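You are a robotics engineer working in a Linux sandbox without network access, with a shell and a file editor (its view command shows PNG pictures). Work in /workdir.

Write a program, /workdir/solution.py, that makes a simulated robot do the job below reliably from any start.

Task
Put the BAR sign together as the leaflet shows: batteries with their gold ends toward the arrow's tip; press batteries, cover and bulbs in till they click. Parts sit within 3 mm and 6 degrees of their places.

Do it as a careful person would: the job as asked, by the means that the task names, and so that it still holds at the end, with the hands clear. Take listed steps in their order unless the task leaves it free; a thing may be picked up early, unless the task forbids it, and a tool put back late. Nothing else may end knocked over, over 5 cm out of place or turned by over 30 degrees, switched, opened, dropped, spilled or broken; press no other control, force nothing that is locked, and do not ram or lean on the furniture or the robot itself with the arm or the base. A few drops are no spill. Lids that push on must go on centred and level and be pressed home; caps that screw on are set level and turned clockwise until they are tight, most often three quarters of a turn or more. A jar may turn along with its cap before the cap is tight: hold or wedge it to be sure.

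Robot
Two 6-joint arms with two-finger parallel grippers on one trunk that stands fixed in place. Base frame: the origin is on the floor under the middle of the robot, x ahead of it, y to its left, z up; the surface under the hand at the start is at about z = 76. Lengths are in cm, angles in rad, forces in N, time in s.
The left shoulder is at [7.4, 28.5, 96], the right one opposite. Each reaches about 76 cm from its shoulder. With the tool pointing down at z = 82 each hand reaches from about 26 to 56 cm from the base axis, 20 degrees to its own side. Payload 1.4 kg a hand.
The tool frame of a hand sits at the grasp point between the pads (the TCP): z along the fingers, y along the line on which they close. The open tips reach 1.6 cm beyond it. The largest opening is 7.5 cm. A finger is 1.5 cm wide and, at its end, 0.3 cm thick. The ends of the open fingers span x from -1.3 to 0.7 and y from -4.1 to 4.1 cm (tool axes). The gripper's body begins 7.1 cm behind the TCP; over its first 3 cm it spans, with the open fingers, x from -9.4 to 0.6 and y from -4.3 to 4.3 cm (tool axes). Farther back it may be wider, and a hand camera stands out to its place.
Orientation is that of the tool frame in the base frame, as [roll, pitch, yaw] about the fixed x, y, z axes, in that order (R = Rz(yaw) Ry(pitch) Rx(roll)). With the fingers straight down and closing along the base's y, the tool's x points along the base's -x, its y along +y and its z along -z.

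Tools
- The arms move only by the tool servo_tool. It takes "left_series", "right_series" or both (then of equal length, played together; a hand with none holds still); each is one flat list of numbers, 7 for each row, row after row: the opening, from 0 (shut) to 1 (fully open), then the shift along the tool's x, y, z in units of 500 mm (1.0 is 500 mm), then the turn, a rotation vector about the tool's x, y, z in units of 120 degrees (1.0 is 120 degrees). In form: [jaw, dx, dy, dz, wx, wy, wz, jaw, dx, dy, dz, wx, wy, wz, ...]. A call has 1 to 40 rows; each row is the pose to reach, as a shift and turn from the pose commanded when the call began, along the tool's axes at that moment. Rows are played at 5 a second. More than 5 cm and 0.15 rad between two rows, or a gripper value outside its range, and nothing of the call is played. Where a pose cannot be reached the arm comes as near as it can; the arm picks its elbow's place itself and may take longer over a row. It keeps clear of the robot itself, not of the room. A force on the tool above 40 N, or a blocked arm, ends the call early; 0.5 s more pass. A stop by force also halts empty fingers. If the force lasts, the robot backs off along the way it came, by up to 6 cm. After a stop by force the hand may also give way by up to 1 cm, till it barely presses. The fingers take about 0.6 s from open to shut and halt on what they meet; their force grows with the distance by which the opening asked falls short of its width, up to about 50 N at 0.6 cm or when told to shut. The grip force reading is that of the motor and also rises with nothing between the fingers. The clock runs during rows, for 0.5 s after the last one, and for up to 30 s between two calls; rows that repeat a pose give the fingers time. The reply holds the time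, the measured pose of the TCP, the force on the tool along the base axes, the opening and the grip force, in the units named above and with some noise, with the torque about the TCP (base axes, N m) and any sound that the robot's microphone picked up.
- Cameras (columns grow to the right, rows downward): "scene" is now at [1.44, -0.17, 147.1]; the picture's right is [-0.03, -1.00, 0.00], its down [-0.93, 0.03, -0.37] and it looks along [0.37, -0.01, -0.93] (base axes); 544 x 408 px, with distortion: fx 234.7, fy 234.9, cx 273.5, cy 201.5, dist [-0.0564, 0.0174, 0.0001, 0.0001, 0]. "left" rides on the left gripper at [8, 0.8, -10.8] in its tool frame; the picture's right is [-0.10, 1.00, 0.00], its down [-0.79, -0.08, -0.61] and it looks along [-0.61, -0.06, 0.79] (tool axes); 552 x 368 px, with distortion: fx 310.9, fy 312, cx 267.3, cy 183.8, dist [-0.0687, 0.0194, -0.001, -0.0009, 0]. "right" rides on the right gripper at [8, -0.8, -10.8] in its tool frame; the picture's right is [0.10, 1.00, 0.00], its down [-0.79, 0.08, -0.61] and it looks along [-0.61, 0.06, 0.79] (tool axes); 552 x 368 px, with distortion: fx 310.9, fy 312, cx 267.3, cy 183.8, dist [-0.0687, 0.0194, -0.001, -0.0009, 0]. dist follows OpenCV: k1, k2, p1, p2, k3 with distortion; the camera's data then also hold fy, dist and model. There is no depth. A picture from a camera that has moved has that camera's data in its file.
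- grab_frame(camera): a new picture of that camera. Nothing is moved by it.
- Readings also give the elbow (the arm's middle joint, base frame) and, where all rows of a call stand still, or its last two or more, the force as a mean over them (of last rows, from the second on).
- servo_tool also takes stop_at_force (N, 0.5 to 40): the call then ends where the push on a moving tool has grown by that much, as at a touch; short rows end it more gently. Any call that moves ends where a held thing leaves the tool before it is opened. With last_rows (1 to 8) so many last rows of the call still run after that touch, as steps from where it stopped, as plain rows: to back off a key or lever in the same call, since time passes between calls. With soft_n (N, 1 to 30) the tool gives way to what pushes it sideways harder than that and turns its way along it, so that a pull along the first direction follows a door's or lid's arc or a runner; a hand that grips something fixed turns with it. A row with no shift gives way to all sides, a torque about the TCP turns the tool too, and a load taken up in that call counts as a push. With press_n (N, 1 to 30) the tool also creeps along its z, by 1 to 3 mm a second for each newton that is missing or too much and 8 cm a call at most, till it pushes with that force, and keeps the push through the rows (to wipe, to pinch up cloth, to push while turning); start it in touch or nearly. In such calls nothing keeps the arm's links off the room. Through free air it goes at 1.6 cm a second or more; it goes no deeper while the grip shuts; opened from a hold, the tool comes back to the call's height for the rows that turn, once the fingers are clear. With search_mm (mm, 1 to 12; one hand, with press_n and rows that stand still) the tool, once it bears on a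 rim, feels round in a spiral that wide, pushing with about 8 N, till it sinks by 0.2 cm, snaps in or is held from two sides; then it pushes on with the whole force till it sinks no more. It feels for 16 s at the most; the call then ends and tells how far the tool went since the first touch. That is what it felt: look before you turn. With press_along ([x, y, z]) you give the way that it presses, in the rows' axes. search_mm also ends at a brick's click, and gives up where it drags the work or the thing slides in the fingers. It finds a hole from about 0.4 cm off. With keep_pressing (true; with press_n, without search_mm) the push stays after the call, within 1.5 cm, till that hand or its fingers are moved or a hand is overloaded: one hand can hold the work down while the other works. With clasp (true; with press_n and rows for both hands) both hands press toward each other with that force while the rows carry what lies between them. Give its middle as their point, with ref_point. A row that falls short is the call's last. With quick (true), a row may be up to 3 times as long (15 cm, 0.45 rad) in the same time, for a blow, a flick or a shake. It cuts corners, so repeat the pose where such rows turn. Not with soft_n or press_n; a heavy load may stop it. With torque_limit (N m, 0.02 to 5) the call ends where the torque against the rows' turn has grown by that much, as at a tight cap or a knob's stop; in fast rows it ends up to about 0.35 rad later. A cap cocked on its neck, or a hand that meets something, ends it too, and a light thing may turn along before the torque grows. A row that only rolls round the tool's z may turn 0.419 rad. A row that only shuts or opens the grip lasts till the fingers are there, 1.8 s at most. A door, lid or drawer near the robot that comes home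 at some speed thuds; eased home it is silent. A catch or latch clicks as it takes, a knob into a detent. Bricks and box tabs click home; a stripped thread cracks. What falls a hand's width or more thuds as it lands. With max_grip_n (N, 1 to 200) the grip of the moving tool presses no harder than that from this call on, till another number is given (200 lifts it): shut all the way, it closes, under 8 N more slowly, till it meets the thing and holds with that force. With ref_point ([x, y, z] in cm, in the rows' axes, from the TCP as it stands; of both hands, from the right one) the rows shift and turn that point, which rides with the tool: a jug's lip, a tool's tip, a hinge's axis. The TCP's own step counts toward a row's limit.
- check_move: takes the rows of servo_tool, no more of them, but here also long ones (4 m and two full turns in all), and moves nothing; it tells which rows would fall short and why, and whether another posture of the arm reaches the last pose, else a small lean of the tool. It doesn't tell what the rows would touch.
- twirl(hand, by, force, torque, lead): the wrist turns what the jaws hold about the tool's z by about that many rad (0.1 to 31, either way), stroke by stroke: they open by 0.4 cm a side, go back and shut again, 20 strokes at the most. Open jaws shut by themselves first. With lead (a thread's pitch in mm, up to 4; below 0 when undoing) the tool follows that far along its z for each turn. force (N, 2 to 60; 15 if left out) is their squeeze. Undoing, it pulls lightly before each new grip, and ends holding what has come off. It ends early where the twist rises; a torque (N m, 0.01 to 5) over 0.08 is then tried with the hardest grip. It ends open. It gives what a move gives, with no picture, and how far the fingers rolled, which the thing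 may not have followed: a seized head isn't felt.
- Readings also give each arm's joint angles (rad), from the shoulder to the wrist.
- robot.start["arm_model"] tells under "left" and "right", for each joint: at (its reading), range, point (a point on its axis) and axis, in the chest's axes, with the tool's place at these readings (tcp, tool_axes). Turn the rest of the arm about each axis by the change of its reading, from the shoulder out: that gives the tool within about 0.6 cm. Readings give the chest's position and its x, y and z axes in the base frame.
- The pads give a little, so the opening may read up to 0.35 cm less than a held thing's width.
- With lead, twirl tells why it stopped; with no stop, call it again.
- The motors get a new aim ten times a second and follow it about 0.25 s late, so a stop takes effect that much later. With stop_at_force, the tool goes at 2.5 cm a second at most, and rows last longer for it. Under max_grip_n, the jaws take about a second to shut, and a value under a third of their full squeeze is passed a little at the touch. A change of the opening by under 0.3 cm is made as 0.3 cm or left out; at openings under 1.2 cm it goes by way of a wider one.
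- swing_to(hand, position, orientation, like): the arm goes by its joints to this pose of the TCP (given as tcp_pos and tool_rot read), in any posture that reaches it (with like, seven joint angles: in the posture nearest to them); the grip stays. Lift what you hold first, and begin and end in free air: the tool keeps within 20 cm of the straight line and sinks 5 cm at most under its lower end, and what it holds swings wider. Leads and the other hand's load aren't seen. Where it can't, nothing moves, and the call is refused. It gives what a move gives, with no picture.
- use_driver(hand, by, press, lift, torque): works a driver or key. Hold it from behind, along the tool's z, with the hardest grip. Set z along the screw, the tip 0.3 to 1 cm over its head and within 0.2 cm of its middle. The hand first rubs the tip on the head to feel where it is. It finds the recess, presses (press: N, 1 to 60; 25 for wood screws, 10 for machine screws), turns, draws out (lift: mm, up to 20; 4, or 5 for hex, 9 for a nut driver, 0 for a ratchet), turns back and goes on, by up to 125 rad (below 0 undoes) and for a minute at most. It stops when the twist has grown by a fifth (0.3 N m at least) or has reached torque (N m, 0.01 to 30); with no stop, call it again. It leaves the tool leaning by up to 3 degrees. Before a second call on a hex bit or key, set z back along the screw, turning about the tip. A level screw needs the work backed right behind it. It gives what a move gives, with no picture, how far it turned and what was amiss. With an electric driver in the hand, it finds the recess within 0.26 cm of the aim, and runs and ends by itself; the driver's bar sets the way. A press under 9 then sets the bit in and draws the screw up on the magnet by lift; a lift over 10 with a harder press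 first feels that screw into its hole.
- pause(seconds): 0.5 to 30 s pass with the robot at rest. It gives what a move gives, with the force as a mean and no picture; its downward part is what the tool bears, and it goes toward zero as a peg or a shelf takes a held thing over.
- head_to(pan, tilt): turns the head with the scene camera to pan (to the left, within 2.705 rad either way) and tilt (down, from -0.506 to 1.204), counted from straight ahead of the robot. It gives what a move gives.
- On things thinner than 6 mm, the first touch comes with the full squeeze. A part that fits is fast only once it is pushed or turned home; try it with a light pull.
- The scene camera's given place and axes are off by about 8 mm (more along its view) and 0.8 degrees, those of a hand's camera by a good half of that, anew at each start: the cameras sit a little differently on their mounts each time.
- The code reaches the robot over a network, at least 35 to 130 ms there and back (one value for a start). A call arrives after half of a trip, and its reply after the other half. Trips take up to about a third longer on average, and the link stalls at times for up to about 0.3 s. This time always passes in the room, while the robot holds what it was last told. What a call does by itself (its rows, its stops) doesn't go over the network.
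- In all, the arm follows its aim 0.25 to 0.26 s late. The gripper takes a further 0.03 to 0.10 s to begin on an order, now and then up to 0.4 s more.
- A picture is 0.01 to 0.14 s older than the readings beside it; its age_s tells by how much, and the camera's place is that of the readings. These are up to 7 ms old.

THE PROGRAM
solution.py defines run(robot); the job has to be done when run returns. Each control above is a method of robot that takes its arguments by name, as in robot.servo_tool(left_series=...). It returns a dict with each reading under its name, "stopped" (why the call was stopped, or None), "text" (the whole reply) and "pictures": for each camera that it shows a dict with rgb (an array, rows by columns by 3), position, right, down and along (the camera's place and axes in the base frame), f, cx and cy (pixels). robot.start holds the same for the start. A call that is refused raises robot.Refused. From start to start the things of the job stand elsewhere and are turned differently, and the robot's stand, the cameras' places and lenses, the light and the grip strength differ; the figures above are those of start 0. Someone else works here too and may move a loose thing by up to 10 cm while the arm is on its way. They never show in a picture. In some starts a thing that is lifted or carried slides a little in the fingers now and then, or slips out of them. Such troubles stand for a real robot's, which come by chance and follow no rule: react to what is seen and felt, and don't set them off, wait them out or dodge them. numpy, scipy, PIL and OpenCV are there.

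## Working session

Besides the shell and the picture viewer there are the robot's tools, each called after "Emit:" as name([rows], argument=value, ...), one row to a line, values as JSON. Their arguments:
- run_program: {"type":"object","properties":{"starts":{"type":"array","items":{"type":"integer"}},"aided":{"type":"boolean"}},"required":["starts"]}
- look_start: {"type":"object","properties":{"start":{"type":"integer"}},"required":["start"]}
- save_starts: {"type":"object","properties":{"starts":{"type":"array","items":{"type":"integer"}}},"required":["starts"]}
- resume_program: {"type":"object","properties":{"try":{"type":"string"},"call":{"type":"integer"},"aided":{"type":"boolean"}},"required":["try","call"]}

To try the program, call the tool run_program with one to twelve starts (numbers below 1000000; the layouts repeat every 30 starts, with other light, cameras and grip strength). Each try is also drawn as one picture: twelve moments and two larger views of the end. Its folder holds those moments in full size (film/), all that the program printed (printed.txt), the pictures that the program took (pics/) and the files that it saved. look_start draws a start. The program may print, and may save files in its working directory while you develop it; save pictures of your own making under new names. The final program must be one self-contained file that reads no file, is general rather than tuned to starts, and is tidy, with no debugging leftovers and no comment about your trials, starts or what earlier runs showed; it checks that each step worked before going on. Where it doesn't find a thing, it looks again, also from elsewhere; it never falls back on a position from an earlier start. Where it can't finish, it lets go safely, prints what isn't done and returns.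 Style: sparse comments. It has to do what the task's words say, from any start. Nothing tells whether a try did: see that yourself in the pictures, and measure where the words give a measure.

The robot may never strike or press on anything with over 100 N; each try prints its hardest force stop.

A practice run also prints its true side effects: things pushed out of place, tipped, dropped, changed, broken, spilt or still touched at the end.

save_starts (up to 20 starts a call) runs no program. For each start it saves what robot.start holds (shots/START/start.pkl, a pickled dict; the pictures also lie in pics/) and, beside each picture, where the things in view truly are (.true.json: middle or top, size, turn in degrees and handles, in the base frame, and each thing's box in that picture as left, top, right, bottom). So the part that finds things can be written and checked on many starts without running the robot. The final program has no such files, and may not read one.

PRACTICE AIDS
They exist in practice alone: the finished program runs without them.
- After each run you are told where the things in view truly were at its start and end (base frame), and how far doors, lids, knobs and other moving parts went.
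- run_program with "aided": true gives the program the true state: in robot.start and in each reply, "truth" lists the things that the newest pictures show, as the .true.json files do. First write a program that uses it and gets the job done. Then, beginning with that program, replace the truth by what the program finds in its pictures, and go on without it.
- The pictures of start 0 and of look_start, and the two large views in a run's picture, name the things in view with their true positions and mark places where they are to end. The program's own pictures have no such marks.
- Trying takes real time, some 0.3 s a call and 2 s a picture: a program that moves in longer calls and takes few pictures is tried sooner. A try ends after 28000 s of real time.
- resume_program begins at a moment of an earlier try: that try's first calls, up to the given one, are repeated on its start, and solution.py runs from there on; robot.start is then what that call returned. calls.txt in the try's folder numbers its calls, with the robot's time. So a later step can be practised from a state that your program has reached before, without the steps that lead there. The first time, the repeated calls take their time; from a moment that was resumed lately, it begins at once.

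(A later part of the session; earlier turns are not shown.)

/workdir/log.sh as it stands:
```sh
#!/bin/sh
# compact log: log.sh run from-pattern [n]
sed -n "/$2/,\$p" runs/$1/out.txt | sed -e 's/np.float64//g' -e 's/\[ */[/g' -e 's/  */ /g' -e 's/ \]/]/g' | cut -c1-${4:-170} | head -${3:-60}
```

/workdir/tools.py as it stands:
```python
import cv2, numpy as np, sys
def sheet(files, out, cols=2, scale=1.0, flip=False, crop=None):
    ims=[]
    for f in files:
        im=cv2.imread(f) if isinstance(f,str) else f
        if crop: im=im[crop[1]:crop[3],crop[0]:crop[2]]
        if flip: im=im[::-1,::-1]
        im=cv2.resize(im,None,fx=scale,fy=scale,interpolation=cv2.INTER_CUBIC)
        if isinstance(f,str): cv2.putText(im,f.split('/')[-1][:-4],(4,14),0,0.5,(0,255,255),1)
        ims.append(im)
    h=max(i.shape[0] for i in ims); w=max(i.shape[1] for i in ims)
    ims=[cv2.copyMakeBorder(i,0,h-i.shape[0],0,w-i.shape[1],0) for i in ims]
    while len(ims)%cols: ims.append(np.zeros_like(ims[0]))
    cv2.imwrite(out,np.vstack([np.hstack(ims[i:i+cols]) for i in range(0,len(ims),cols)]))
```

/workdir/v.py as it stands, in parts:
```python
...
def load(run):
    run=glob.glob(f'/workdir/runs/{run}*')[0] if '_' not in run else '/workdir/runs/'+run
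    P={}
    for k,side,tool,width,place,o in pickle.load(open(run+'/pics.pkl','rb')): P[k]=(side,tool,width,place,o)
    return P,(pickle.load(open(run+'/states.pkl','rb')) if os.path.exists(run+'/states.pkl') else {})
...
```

View /workdir/v/a.png

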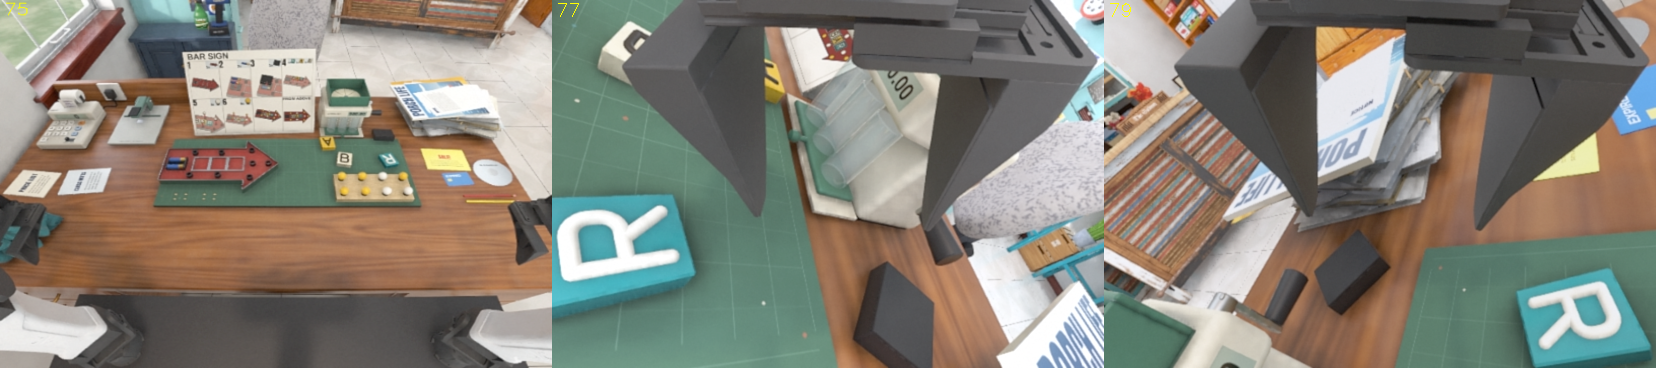

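```bash
cd /workdir && python3 - <<'E'
from v import *
P,S=load('031_start31')
for k in sorted(P):
    if k>82: break
    o=P[k][4]
    T=[t for t in (o.get('truth') or []) if t['name']=='battery cover']
    print(k,P[k][0],[(t.get('centre'),t.get('yaw'),t.get('tilt')) for t in T])
E
head -30 runs/031_start31/out.txt; tail -5 runs/031_start31/out.txt
```

```text
1 left [([76.8, -33.9, 77.9], 85.0, 16)]
2 right [([76.8, -33.9, 77.9], 85.0, 16)]
5 scene [([76.8, -33.9, 77.9], 85.0, 16)]
7 left [([76.8, -33.9, 77.9], 85.0, 16)]
9 left [([76.8, -33.9, 77.9], 85.0, 16)]
11 left [([76.8, -33.9, 77.9], 85.0, 16)]
13 left [([76.8, -33.9, 77.9], 85.0, 16)]
15 left [([76.8, -33.9, 77.9], 85.0, 16)]
17 left [([76.8, -33.9, 77.9], 85.0, 16)]
20 right [([76.8, -33.9, 77.9], 85.0, 16)]
22 right [([76.8, -33.9, 77.9], 85.0, 16)]
24 right [([76.8, -33.9, 77.9], 85.0, 16)]
26 right [([76.8, -33.9, 77.9], 85.0, 16)]
28 right [([76.8, -33.9, 77.9], 85.0, 16)]
30 right [([76.8, -33.9, 77.9], 85.0, 16)]
33 left [([76.8, -33.9, 77.9], 85.0, 16)]
35 left [([76.8, -33.9, 77.9], 85.0, 16)]
37 left [([76.8, -33.9, 77.9], 85.0, 16)]
41 left [([76.8, -33.9, 77.9], 85.0, 16)]
43 left [([76.8, -33.9, 77.9], 85.0, 16)]
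45 left [([76.8, -33.9, 77.9], 85.0, 16)]
48 left [([76.8, -33.9, 77.9], 85.0, 16)]
54 left [([76.8, -33.9, 77.9], 85.0, 16)]
56 left [([76.8, -33.9, 77.9], 85.0, 16)]
60 left [([76.8, -33.9, 77.9], 85.0, 16)]
62 left [([76.8, -33.9, 77.9], 85.0, 16)]
64 left [([76.8, -33.9, 77.9], 85.0, 16)]
67 left [([76.8, -33.9, 77.9], 85.0, 16)]
73 left [([76.8, -33.9, 77.9], 85.0, 16)]
75 scene [([76.8, -33.9, 77.9], 85.0, 16)]
77 right [([83.2, -36.8, 77.0], 51.0, 0)]
79 right [([84.1, -37.1, 77.0], 51.0, 0)]
81 right [([84.1, -37.1, 77.0], 51.0, 0)]
5 board [60.41 -2.95 77.2 ] y-90 t0 sign [60.95 17.8  77.2 ] y-90 t0
    battery [42.79 12.98 76.71] y-23 t1 T[42.7, 15.1, 76.7] y-28 t113
    battery [45.57 28.43 77.92] y141 t3 T[45.5, 30.6, 77.9] y145 t0
    cover [ 76.94 -36.42  77.82] y-89 t18 T[76.8, -33.9, 77.9] y85 t16
    tile B [ 63.88 -21.22  78.09] y-100 t1 T[64.0, -18.9, 78.2] y-102 t0
    tile A [ 71.99 -16.52  78.03] y92 t5 T[72.0, -14.2, 78.2] y94 t0
    tile R [ 63.53 -35.25  78.12] y111 t3 T[63.6, -32.8, 78.2] y106 t0
17 calibrated left 6
30 calibrated right 6
30 ADVANCE battery [-13.27   1.49] t 61 real 69
33  spot battery 65/0.96 [42.66 12.77 76.74] y-28 t0 T[42.7, 15.1, 76.7] y-28 t113
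35  spot battery 63/0.93 [45.48 28.31 77.86] y145 t2 T[45.5, 30.6, 77.9] y145 t0
35  plan battery 9.3 left tilt 10 span 1.4 direct True
37  spot battery 66/0.97 [42.6  12.75 76.81] y-28 t1 T[42.7, 15.1, 76.7] y-28 t113
38   landed [ 0.02 -0.04  0.07]
41   held 29/1.00 d[-0.02  0.01 -0.05] [-0.  -1.1 -0.3] w1.26 at [0.2  0.01 1.41]
43   obs [0.02 0.04 3.57] [ 0.8 -0.3  0. ] sign 144/0.92 held 27/0.93 d[ 0.01 -0.01 -0.02] [0.1 0.5 0.3] w1.26 T[62.5, 33.5, 83.6] y-90 t129
45   obs [0.02 0.08 1.76] [0.2 0.  0. ] sign 121/0.92 held 29/1.00 d[-0.    0.01 -0.  ] [0.  0.1 0.2] w1.26 T[62.5, 33.6, 81.8] y-90 t128
48   obs [-0.01 -0.09  0.4 ] [-0.7  0.2 -0. ] sign 106/0.91 held 19/1.00 d[ 0. -0.  0.] [ 0.  -0.3  0.1] w1.26 T[62.4, 33.4, 80.4] y-90 t128
    49 servo l 5  [62.03 33.39 81.17] F [ 2.4 -0.2  7.1] w 1.26  snap
49   pressed True
54 ADVANCE battery [-13.27  -1.49] t 100 real 127
54  plan battery 6.0 left tilt 12 span 1.4 direct True
56  spot battery 64/0.94 [45.45 28.32 77.89] y145 t0 T[45.5, 30.6, 77.9] y145 t0
57   landed [ 0.06 -0.03  0.03]
60   held 25/0.89 d[-0.02 -0.02  0.05] [ 0.  -1.1  0.1] w1.26 at [ 0.21 -0.02  1.46]
62   obs [-0.11  0.01  3.53] [-0.8 -0.1 -0.7] sign 125/0.99 held 28/1.00 d[ 0.03  0.01 -0.04] [0.1 0.3 0.3] w1.26 T[59.3, 33.3, 83.6] y-91 t16
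64   obs [0.03 0.17 1.65] [ 0.1  0.1 -0. ] sign 130/0.98 held 28/1.00 d[-0.    0.    0.01] [ 0. -0.  0.] w1.26 T[59.5, 33.4, 81.7] y-90 t15
67   obs [-0.04  0.17  0.43] [1.  0.1 1. ] sign 129/0.98 held 19/0.95 d[-0.03  0.02 -0.01] [-0.1 -0.8 -0.7] w1.26 T[59.4, 33.4, 80.5] y-90 t15
    68 servo l 5  [59.22 33.47 81.12] F [-1.9  0.6  7. ] w 1.26  snap
333  set down aside
335   held 40/0.87 d[ 0.01 -0.   -0.01] [ 0.1  0.  -0. ] w2.28 at [-0.05 -0.02  0.54]
341  spot white bulb 59/0.89 [ 55.43 -44.94  79.15] y0 t0 T[56.0, -42.5, 78.0] y122 t0
Giving up: the cover is not in its place.
Not done: cover, tile B, tile A, tile R, white bulb, white bulb, white bulb, yellow bulb, yellow bulb, yellow bulb, yellow bulb, yellow bulb
```

```bash
cd /workdir && ./log.sh 031_start48 'ADVANCE cover' 52 200 | cut -c1-170; cat src/d_kit.py
```

```text
79 ADVANCE cover [-13.27 0.] t 147 real 203
81 spot cover 75/0.91 [77.06 -33.97 78.11] y121 t15 T[76.2, -33.4, 78.1] y-59 t15
83 spot tile B 136/0.98 [62.96 -38.3 78.05] y-129 t1 T[62.1, -37.7, 78.2] y-129 t0
85 spot tile A 104/1.00 [70.38 -19.43 78.13] y-176 t1 T[69.6, -18.8, 78.2] y-175 t0
85 plan cover None
85 FREE cover
85 TURN cover
88 spot cover 40/1.00 [77.36 -33.7 77.99] y121 t14 T[76.2, -33.4, 78.1] y-59 t15
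90 landed [0.03 -0.04 -0.35]
93 ADVANCE cover [-13.27 0.] t 186 real 242
95 spot cover 71/0.87 [77.61 -32.82 78.02] y113 t13 T[76.7, -32.2, 78.0] y-66 t14
95 plan cover None
95 FREE cover
97 spot tile B 128/0.92 [63.01 -38.09 78.12] y-129 t0 T[62.1, -37.7, 78.2] y-129 t0
99 landed [-0. -0.06 -0.14]
102 held 85/0.76 d[-0.24 0. -0.06] [-0.5 -0.6 0.7] w4.3 at [0.08 0. 1.26]
102 set down aside
104 held 94/0.84 d[0.02 0. 0.] [0.1 0.5 -0.] w4.3 at [0.1 0.01 1.26]
110 spot tile B 137/0.99 [40.35 -43.43 76.76] y-113 t1 T[39.7, -42.7, 77.0] y-113 t0
110 ADVANCE cover [-13.27 0.] t 221 real 281
110 plan cover 26.9 right tilt 52 span 7.0 direct False
112 spot cover 61/0.74 [77.7 -32.59 77.95] y113 t14 T[76.7, -32.2, 78.0] y-66 t14
112 ADVANCE cover [-13.27 0.] t 227 real 286
112 plan cover None
112 FREE cover
112 TURN cover
114 spot cover 40/1.00 [77.71 -32.45 78.] y114 t14 T[76.7, -32.2, 78.0] y-66 t14
115 landed [-0.04 -0. 0.12]
118 ADVANCE cover [-13.27 0.] t 241 real 303
121 spot cover 74/0.90 [78.3 -31.86 77.75] y101 t12 T[77.3, -31.4, 77.8] y-79 t13
121 plan cover 21.8 right tilt 53 span 6.8 direct False
123 spot cover 67/0.82 [78.24 -31.76 77.81] y101 t14 T[77.3, -31.4, 77.8] y-79 t13
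124 landed [-0.16 -0.1 -0.05]
127 held 72/0.96 d[-0.22 -0.05 0.26] [1.3 -0.1 0.3] w6.58 at [-0.27 -0.05 3.62]
127 set down 
129 held 66/0.88 d[-0.02 0.01 0.04] [-0.4 0.1 -0.4] w6.58 at [-0.29 -0.04 3.66]
135 spot cover 78/0.95 [40.66 11.19 77.24] y-68 t1 T[40.2, 11.9, 77.0] y-67 t0
135 ADVANCE cover [-13.27 0.] t 278 real 344
135 plan cover 3.5 left tilt 25 span 6.7 direct True
138 spot cover 81/0.99 [40.64 11.27 77.36] y-67 t0 T[40.2, 11.9, 77.0] y-67 t0
139 landed [-0.13 0.08 -0.]
142 held 49/0.88 d[0.02 0.01 -0.01] [-0.4 0.6 -0.2] w6.58 at [0.3 0.01 1.59]
144 obs [-0.05 0.06 3.51] [-0.2 -0.1 0.1] sign 194/0.94 held 51/0.91 d[0. -0.01 0.02] [0.2 -0.2 0.2] w6.58 T[60.9, 33.5, 83.6] y-90 t0
146 obs [-0.07 0.12 1.97] [0. 0.4 -0.] sign 191/0.94 held 50/0.89 d[-0.01 0.01 -0.] [0. 0.1 -0.] w6.58 T[60.9, 33.5, 82.0] y-90 t0
149 obs [-0.05 0.02 0.14] [-0.1 0.1 -0.2] sign 198/0.88 held 56/1.00 d[0.01 0. -0.05] [0.1 -0.2 0.2] w6.58 T[60.9, 33.4, 80.2] y-90 t0
 151 servo l 6 [60.38 33.22 81.18] F [3.1 0.7 15.9] w 6.58 snap
151 pressed True
156 ADVANCE tile B [-5.8 0.] t 316 real 396
156 plan tile B 9.4 right tilt 4 span 5.4 direct False
159 spot tile B 137/0.99 [40.37 -43.61 76.88] y-113 t2 T[39.7, -42.7, 77.0] y-113 t0
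160 landed [-0.08 0.03 -0.07]
163 held 114/0.97 d[-0.11 0.01 -0.11] [0.4 0.6 -0.] w5.28 at [0.01 0.01 1.16]
# ---------------------------------------------------------------- the kit
# The sign's frame: x toward the arrow's tip, y toward the letters' tops, z up from the board.

TABLE, BOARD_HEIGHT, TRAY_TOP = 76.0, 1.2, 1.8
FACE, RIM, FRAME_TOP, SOCKET_TOP, HOLDER_TOP = 1.9, 2.69, 2.456, 3.135, 3.28
OUTLINE = np.array([(-17.6, -7.08), (7.7, -7.08), (7.7, -11.02), (18.12, 0), (7.7, 11.02), (7.7, 7.08), (-17.6, 7.08)])
HOLDER, SLOTS = -13.27, (1.49, -1.49)
FRAMES = {'B': -5.8, 'A': -0.41, 'R': 4.99}
SOCKETS = {'white': [(0, 5), (10.2, 0), (0, -5)], 'yellow': [(9.6, 6), (-8.5, 5), (15, 0), (9.6, -6), (-8.5, -5)]}
ALL_SOCKETS = SOCKETS['white'] + SOCKETS['yellow']
SEATS = [('battery', pose((HOLDER, v, 2.78))) for v in SLOTS] + [('cover', pose((HOLDER, 0, FACE + 1.04)))]
SEATS += [('tile ' + letter, pose((u, 0, FACE + 0.86))) for letter, u in FRAMES.items()]
SEATS += [(colour + ' bulb', pose((u, v, SOCKET_TOP + 1.77))) for colour in SOCKETS for u, v in SOCKETS[colour]]
LETTERS = {
    'B': [[(-1.16, 0.12), (0.32, 0.12), (0.72, 0.34), (0.91, 0.78), (0.91, 1.16), (0.72, 1.6), (0.32, 1.8), (-1.16, 1.8),
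           (-1.16, -1.8), (0.42, -1.8), (0.93, -1.55), (1.15, -1.12), (1.15, -0.58), (0.93, -0.15), (0.32, 0.12)]],
    'A': [[(-1.26, -1.81), (0, 1.81), (1.26, -1.81)], [(-0.86, -0.71), (0.86, -0.71)]],
    'R': [[(-1.15, -1.84), (-1.15, 1.8), (0.41, 1.8), (0.88, 1.57), (1.1, 1.11), (1.1, 0.61), (0.88, 0.17), (0.41, -0.08),
           (-1.15, -0.08)], [(0.05, -0.08), (1.15, -1.84)]],
}


def grid(*values):
    return np.array(list(itertools.product(*values)), float)


def tube(axis, heights, radius, n=8):
    """Points on a cylinder, and their normals."""
    out = np.array([rot(axis * angle) @ Y for angle in np.arange(n) * 2 * np.pi / n])
    return np.vstack([h * axis + radius * out for h in heights]), np.tile(out, (len(heights), 1))


def box_marks(colour, half):
    sides, rim = [], []
    for k, a, t in itertools.product(range(3), (-1, 1), (-0.8, 0, 0.8)):
        along, first, second = np.roll(np.eye(3), -k, 0) * [[1], [a], [1]]
        sides += [((along * t + first + second * u) * half, first) for u in (-0.8, 0, 0.8)]
        for b, angle in itertools.product((-1, 1), (0.3, 0.785, 1.27)):
            rim.append(((along * t + first + b * second) * half, first * np.cos(angle) + b * second * np.sin(angle)))
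    return [Mark('on', colour, *zip(*sides)), Mark('around', colour, *zip(*rim))]


class Board:
    """The green mat with the bulbs' tray. Its origin is the middle of its top."""
    pose, half = None, np.array([38.5, 15.0, BOARD_HEIGHT / 2])
    tray = block((14, -13.6, 0), (36, -3.8, TRAY_TOP))
    screen = [tray]
    holes = grid((16, 22, 28, 34), (-11.6, -5.8), [TRAY_TOP])
    backdrop = [block((-70, 18, 4), (70, 40, 30)), block((-40, 16, -2), (26, 40, 4))]
    sign_room = block((-38.5, -14, 0), (9, 15, 6))
    solid = [block(-half * (1, 1, 2), half * (1, 1, 0)), tray]
    solid += [block(p - (0.3, 0.15, 0), p + (0.3, 0.15, 0.3)) for p in grid((-32.3, -29.3, -23.7, -20.7), (-12.6, -10.8), [0])]

    def __init__(self):
        _, inside, _, out = (np.vstack(column) for column in zip(*loop('', rectangle(0, 38.5, 15, 0), 1, 3)))
        tray = grid(np.linspace(15, 35, 6), (-12.8, -8.7, -4.6), [TRAY_TOP])
        self.marks = [Mark('on', 'green', inside - 0.9 * out, Z), Mark('off', 'green', inside + 0.9 * out, Z),
                      Mark('on', 'green', inside - 2.5 * out, Z), Mark('off', 'green', tray, Z)]

    def edges(self, eye):
        tray = placed(self.tray[0], lambda eye: box_edges('wood', self.tray[1], 0, eye, 0.6), eye)
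        return loop('green', rectangle(0, 38.5, 15, 0), 1, 1.0) + tray


class Sign:
    pose, sure = None, False

    def __init__(self, parts):
        self.parts = parts
        self.fittings = [block((u - 0.9, v - 0.9, FACE), (u + 0.9, v + 0.9, SOCKET_TOP)) for u, v in ALL_SOCKETS]
        self.fittings += [block((u - 0.2, -2.6, FACE), (u + 0.2, 2.6, HOLDER_TOP)) for u in (HOLDER - 2.76, HOLDER + 2.76)]
        self.frames = [block((-8.45, v - 0.2, FACE), (7.63, v + 0.2, FRAME_TOP)) for v in (-2.94, 2.94)]
        self.frames += [block((u - 0.2, -3, FACE), (u + 0.2, 3, FRAME_TOP)) for u in (-8.24, -3.1, 2.29, 7.43)]
        for a, b in zip(OUTLINE, np.roll(OUTLINE, -1, 0)):
            wall = level(np.r_[(a + b) / 2, RIM / 2], heading(b - a))
            self.fittings.append((wall, np.array([norm(b - a) / 2, 0.12, RIM / 2])))
        self.floors = [block((-17.6, -7.08, 0), (10, 7.08, FACE)), block((-8.45, -3.14, 0), (7.63, 3.14, FRAME_TOP)),
                       block((HOLDER - 2.96, -2.6, 0), (HOLDER + 2.96, 2.6, 2.06)),
                       (level((12.5, 0, FACE / 2), np.pi / 4), np.array([3.9, 3.9, FACE / 2]))]
        self.solid = self.fittings + self.floors
        self.solid += [block((HOLDER + u - 0.25, -2.55, 0), (HOLDER + u + 0.25, 2.55, 2.85)) for u in (-1.6, 1.6)]
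        _, rim, _, out = (np.vstack(column) for column in zip(*loop('', np.c_[OUTLINE, np.full(7, FACE)], 1, 1.5)))
        sockets = np.c_[ALL_SOCKETS, np.full(8, 2.6)]
        holder = grid(HOLDER + np.array([-2, 0, 2]), (-1.8, 0, 1.8), [2.3])
        self.marks = [Mark('on', 'red', rim - 1.1 * out + 0.3 * Z, Z), Mark('off', 'red', rim + 1.1 * out + 0.5 * Z, Z),
                      Mark('off', 'red', np.vstack([sockets, holder]), Z)]

    @property
    def screen(self):
        return self.fittings + [box for part in self.parts if part.fitted for box in carried(part.seat, part.screen)]

    def socket_edges(self, top, eye):
        near, steep = unit((eye - top) * (1, 1, 0)), unit(eye - top)[2]
        edges = [arc('on red', top + (FACE - SOCKET_TOP) * Z, Z, near, 0.966)]
        if steep < 0.55:
            edges += placed(pose(top), lambda eye: drum_edges('hole', Z, FACE - SOCKET_TOP, 0, 0.966, eye, []), eye)
        for part in self.parts:
            if part.fitted and norm(part.seat[:2, 3] - top[:2]) < 1:
                return edges + placed(part.seat, part.globe, eye)
        return edges + [arc('on red', top, Z, -near, 0.966), arc('hole', top, Z, -near, 0.62, n=6)] * int(steep > 0.3)

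    def edges(self, eye):
        slabs = {part.name: part for part in self.parts if part.fitted and isinstance(part, Slab)}
        edges = loop('bright', rectangle(FRAMES['A'], 8.04, 3.14, FRAME_TOP))
        for letter, u in FRAMES.items():
            edges += [] if 'tile ' + letter in slabs else loop('bright', rectangle(u, 2.235, 2.736, FRAME_TOP), -1)
        for s in () if 'cover' in slabs else (-1, 1):
            z = FACE if s * eye[1] > 2.59 else 2.06
            edges.append(line('on red', (HOLDER - 2.5, s * 2.59, z), (HOLDER + 2.5, s * 2.59, z), s * Y))
            z = FACE if s * (eye[0] - HOLDER) > 2.96 else HOLDER_TOP
            edges.append(line('on red', (HOLDER + s * 2.96, -2.5, z), (HOLDER + s * 2.96, 2.5, z), s * X))
        for part in slabs.values():
            edges += trimmed(placed(part.seat, part.edges, eye), lambda P: P[:, 2] > FRAME_TOP + 0.15)
        edges = trimmed(edges, lambda P: unit(eye - P)[:, 2] > 0.3) + loop('ridge', np.c_[OUTLINE, np.full(7, RIM)])
        return edges + [edge for u, v in ALL_SOCKETS for edge in self.socket_edges(np.array([u, v, SOCKET_TOP]), eye)]


class Part:
    """A loose part.

    rests are the ways it can lie on a surface, twins the turns that leave it looking the same, and entry
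    its height above the seat where it may first touch. holds are tool poses in the part's frame, each with
    the width that it spans and a cost; skewed ones are good enough only for fetching it. rolls are turns
    that the closing fingers may give it.
    """
    pose, seat, axis, sure, clicks, tips = None, None, None, False, True, True
    twins, skewed, faces, rolls, leans, homes = [np.eye(4)], [], [], [], [0], np.zeros((0, 4, 4))
    stances, room, relay, blur = 16, 1.6, 5.0, 0.06
    spread, play = (0.1, 0.1, 0.15, 0.4, 0.4, 0.3), np.array([0.04, 0.1, 0.06, 0.22, 0.15, 0.22])

    @property
    def fitted(self):
        return self.seat is not None

    @property
    def solid(self):
        return [(np.eye(4), self.half)]

    @property
    def screen(self):
        return [(np.eye(4), self.half)] if self.fitted else [(B, half + 0.16) for B, half in self.solid]

    @property
    def rests(self):
        return [level(Z * self.half[2], yaw) for yaw in np.arange(16) * np.pi / 8]

    @property
    def hull(self):
        return np.vstack([apply(B, grid(*[np.linspace(-1, 1, 3 + 2 * (h > 2)) for h in half[:2]], (-1, 1)) * half) for B, half in self.solid])

    def tidy(self, T):
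        """Of the poses that look the same, the most upright."""
        return T

    def pinched(self, grip):
        """What closing fingers make of the part's pose in the tool's frame: they centre it and square it up."""
        square = min((s * grip[:3, k] for k in self.faces for s in (-1, 1)), key=lambda axis: -axis[1], default=Y)
        return pose(grip[:3, 3] * (1, 0, 1), rot(np.cross(square, Y)) @ grip[:3, :3])

    def unspun(self, T, before):
        """The pose without any spin about a round part's own axis since before, for no picture shows that."""
        if self.axis is None:
            return T
        old, new = before[:3, self.axis], T[:3, self.axis]
        return pose(T[:3, 3], rot(unit(np.cross(old, new)) * np.arccos(np.clip(old @ new, -1, 1))) @ before[:3, :3])

    @staticmethod
    def awkwardness(turns):
        return np.array([25 * (1 - T[2, 2]) for T in turns])


class Slab(Part):
    faces, leans = [0, 1], np.array([0, -12, 12, -24, 24]) * DEG

    def __init__(self):
        self.holds = self.pinches([0], range(0, 71, 5))
        self.skewed = self.pinches([-30, -20, -15, -10, -5, 5, 10, 15, 20, 30], range(20, 71, 5))

    def pinches(self, twists, tilts):
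        """Holds from each side, with the fingertips short of the middle by slide and above the bottom by foot."""
        holds = []
        for side, twist, tilt, foot in itertools.product(range(4 // len(self.twins)), twists, tilts, (0.55, 0.85, 1.15)):
            length, width, height = self.half[[side % 2, 1 - side % 2, 2]]
            turn, skew = hand_turn(0, tilt * DEG), abs(np.tan(twist * DEG))
            for slide in np.unique(np.minimum([0, 0.8, 1.6, length] if not twist else [0, length], length - 0.6 - width * skew)):
                ahead = max(0.75, 1.5 - tilt / 45)
                behind = min(0.5 + (2 * height - foot) * np.tan(tilt * DEG), length - slide - width * skew)
                span = 2 * width / np.cos(twist * DEG) + skew * (ahead + behind)
                place = (-turn[0] @ (0.1, 0, 1.0), np.tan(twist * DEG) * (behind - ahead) / 2, foot - height - turn[2] @ (0.74, 0, TIP))
                cost = 0.5 * slide ** 2 + (foot / height) ** 3 + (tilt / 45) ** 2 + (twist / 11) ** 2 + 8 * np.exp((span - FULL) / 0.3)
                if span < FULL - 0.45:
                    holds.append((level((0, 0, 0), side * np.pi / 2) @ level(-slide * X, twist * DEG) @ pose(place, turn), span, cost))
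        return holds


class Battery(Part):
    """Its x axis points to the gold end."""
    name, colour, half, entry, axis = 'battery', 'blue', np.array([2.5, 0.715, 0.715]), 1.25, 0
    twins = [pose(R=rot(X * roll * DEG)) for roll in range(-27, 28, 3)]
    holds = [(hand_turn(way, tilt * DEG), depth) for way in (0, np.pi) for tilt in (0, 10, 20, 30) for depth in (0.3, 0.45, 0.6)]
    holds = [(pose((-turn[0] @ (0.1, 0, 1.0), 0, -depth - turn[2] @ (0.74, 0, TIP)), turn), 1.43, 6 * (0.6 - depth) + 8 * turn[0, 2] ** 2)
             for turn, depth in holds]

    def __init__(self):
        rim, out = tube(X, (-2, -0.8, 0.5), 0.715, 16)
        self.marks = [Mark('on', 'blue', *tube(X, (-2.1, -1.3, -0.4, 0.5), 0.6)), Mark('around', 'blue', rim, out),
                      Mark('off', 'blue', [(-3.4, 0, 0), (1.6, 0, 0.5), (2, 0, 0.5)], Z, 0.5),
                      Mark('on', 'gold', *tube(X, (1.4, 1.9), 0.5), 0.4)]

    def edges(self, eye):
        band = arc('blue', 0.96 * X, X, unit(eye * (0, 1, 1)), 0.715, 1.1)[:3] + (np.tile(X, (8, 1)),)
        return (drum_edges('blue', X, -2.5, 0.96, 0.715, eye, [-1]) + [band] +
                drum_edges('crease', X, 0.96, 2.31, 0.715, eye, [1]))

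    def tidy(self, T):
        return T @ pose(R=rot(X * np.arctan2(-T[2, 1], T[2, 2])))

    def pinched(self, grip):
        return pose(grip[:3, 3] * (1, 0, 1), rot(np.cross(grip[:3, 0], grip[:3, 0] * (1, 0, 1))) @ grip[:3, :3])


class Cover(Slab):
    name, colour, half, entry = 'cover', 'black', np.array([3.33, 2.95, 1.04]), 1.4
    twins, stances = [np.eye(4), level((0, 0, 0), np.pi)], 8

    def __init__(self):
        super().__init__()
        self.marks = box_marks('black', self.half)

    def edges(self, eye):
        return box_edges('black', self.half, 0.04, eye)


class Tile(Slab):
    half, entry, clicks = np.array([2.2, 2.7, 0.86]), FRAME_TOP - FACE, False
    solid = [block(-half, half + 0.25 * Z)]

    def __init__(self, letter, colour):
        super().__init__()
        self.name, self.colour = 'tile ' + letter, colour
        strokes = [(np.r_[a, 0.82], np.r_[b, 0.82]) for stroke in LETTERS[letter] for a, b in zip(stroke, stroke[1:])]
        spine = np.vstack([line('', a, b, Z, 0.1)[1] for a, b in strokes])
        sides = [line('', a, b, s * unit(np.cross(b - a, Z)), 0.3)[1:] for a, b in strokes for s in (-1, 1)]
        P, along, out = (np.vstack(column) for column in zip(*sides))
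        alone = norm((P + 0.5 * out)[:, None] - spine).min(1) > 0.44
        self.flanks = P[alone], along[alone], out[alone]
        bare = grid(np.linspace(-1.85, 1.85, 7), np.linspace(-2.35, 2.35, 8), [0.86])
        bare = bare[norm(bare[:, None] - spine).min(1) > 0.55]
        faces, rim = box_marks(colour, self.half - 0.05)
        upright = np.abs(faces.normals[:, 2]) < 0.5
        letter = spine[::4] + 0.15 * Z
        self.marks = [Mark('on', colour, bare, Z), Pattern(letter, bare) if colour == 'teal' else Pattern(bare, letter), rim,
                      Mark('on', colour, faces.points[upright], faces.normals[upright], 0.4)]

    def edges(self, eye):
        edges = box_edges(self.colour, self.half, 0.2, eye)
        if eye[2] > 2:
            P, along, side = self.flanks
            out = unit(np.cross(along, eye - P))
            out *= np.sign((out * side).sum(1))[:, None]
            out = np.where(out[:, 2:] < 0, side, out)
            edges.append(('bright' if self.colour == 'teal' else 'hole', P + 0.295 * out, along, out))
        return edges


class Bulb(Part):
    """Its origin is the globe's centre; the stem points along -z."""
    COLLAR, FOOT = -1.77, -2.82
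    half, entry, axis, tips = np.array([1.25, 1.25, -FOOT]), 1.05, 2, False
    spread, stances, relay, blur = (0.03, 0.03, 0.06, 0.4, 0.4, 0.25), 1, 7.0, 0.12
    solid = [block((-1.1, -1.1, -1.1), (1.1, 1.1, 1.25)), block((-0.7, -0.7, FOOT), (0.7, 0.7, -1.1))]
    play = np.array([0.04, 0.06, 0.06, 0.24, 0.15, 0.24])
    rolls = [pose(R=rot(angle * axis)) for angle in (0.18, -0.18, 0.4, -0.4) for axis in (X, Y)]
    screen = [(np.eye(4), 1.25), block((-0.85, -0.85, FOOT), (0.85, 0.85, -1.3))]
    rests = [level(Z * -FOOT)] + [level(Z * 1.25, yaw) @ pose(R=rot(Y * 76 * DEG)) for yaw in np.arange(12) * np.pi / 6]
    twins = [level((0, 0, 0), yaw) for yaw in np.arange(24) * np.pi / 12]
    homes = np.array([pose(hole + 1.77 * Z) for hole in Board.holes])
    holds = [(pose(R=hand_turn(0, tilt * DEG)) @ pose((0.2, 0, -0.6)), 2.5, (tilt / 35) ** 2) for tilt in range(0, 56, 5)]

    def __init__(self, colour):
        self.name, self.colour = colour + ' bulb', colour
        out = np.array([rot(Z * 2.4 * i) @ rot(Y * np.arccos(1 - (i + 0.5) / 40)) @ Z for i in range(80)])
        self.marks = [Mark('on', colour, 1.1 * out[:64:2], out[:64:2]), Mark('around', colour, 1.25 * out, out),
                      Mark('on', 'dark', *tube(Z, [-1.6], 0.85, 12), 0.3)]

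    def globe(self, eye):
        return ball_edges('pale' if self.colour == 'white' else self.colour, 1.24 if self.fitted else 1.225, eye)

    def edges(self, eye):
        base = drum_edges('dark', Z, self.COLLAR, -1.15, 0.855, eye, [-1])
        base += drum_edges('crease', Z, self.FOOT + 0.15, self.COLLAR - 0.3, 0.57, eye, [])
        base += drum_edges('crease', Z, self.FOOT, self.COLLAR, 0.46, eye, [-1])[2:]
        return self.globe(eye) + trimmed(base, lambda P: norm(np.cross(P, unit(P - eye))) > 1.35)

    def tidy(self, T):
        return pose(T[:3, 3]) if slant(T) < 0.15 else T @ level((0, 0, 0), heading(-Z @ T[:3, :3]))
```

```bash
cd /workdir && grep -H "Trying again\|Giving up" runs/0[12][0-9]_*/out.txt runs/03*/out.txt | sed 's/runs\///; s/\/out.txt//' | awk -F: '{k=$1" :"$3; c[k]++} END{for(k in c) print k, c[k]}' | sort | tail -60
```

```text
018_start2 : the cover is not where it was. 2
018_start2 : the tile R does not go in. 1
018_start3 : a pose is out of reach. 10
019_start0 : the sign is not where it was. 2
019_start0 : the tile A is not where it was. 1
019_start12 : a finger met something. 9
019_start2 : a pose is out of reach. 1
019_start2 : the sign is not where it was. 1
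022_start1 : a pose is out of reach. 1
022_start1 : the right arm was stopped. 1
022_start18 : the cover is not where it was. 6
022_start5 : a pose is out of reach. 16
022_start5 : the cover is not where it was. 2
022_start7 : the tile A is not where it was. 1
022_start8 : a pose is out of reach. 16
022_start8 : the cover needs another grip. 2
023_start5 : a pose is out of reach. 2
023_start5 : the white bulb is not in its place. 1
023_start5 : the white bulb is not seen in the hand. 15
023_start5 : the white bulb is not where it was. 1
023_start8 : the white bulb is not in its place. 1
023_start8 : the white bulb is not seen in the hand. 4
023_start8 : the white bulb is not where it was. 12
025_start12 : the white bulb does not go in. 1
025_start12 : the yellow bulb is not where it was. 1
025_start5 : the sign is not where it was. 3
025_start5 : the yellow bulb is not in its place. 1
025_start5 : the yellow bulb needs another grip. 8
025_start5 : there is no place for the yellow bulb. 7
025_start8 : the battery is not in its place. 1
025_start8 : there is no place for the battery. 18
026_start3 : a pose is out of reach. 3
026_start3 : the left arm was stopped. 3
026_start3 : the white bulb is not in its place. 1
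026_start3 : the white bulb needs another grip. 1
026_start6 : a pose is out of reach. 1
026_start6 : the yellow bulb is not where it was. 1
026_start8 : the left arm was stopped. 1
026_start8 : the white bulb is not in its place. 1
026_start8 : the white bulb needs another grip. 4
026_start8 : the yellow bulb is not where it was. 2
026_start8 : the yellow bulb needs another grip. 1
027_start10 : the cover needs another grip. 6
027_start11 : the white bulb is not where it was. 1
027_start9 : a pose is out of reach. 1
027_start9 : the battery is not where it was. 3
027_start9 : the battery needs another grip. 3
027_start9 : the battery slipped out. 1
027_start9 : the battery was missed. 4
028_start1 : the yellow bulb cannot be gripped. 1
028_start13 : the cover is not where it was. 1
028_start4 : a finger met something. 2
029_start14 : the battery is not where it was. 1
029_start16 : a pose is out of reach. 1
029_start16 : the battery is not in its place. 1
029_start16 : there is no place for the battery. 17
029_start17 : the tile A is not where it was. 1
029_start18 : the cover is not in its place. 1
031_start31 : the cover is not in its place. 1
031_start35 : the tile B is not where it was. 1
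```

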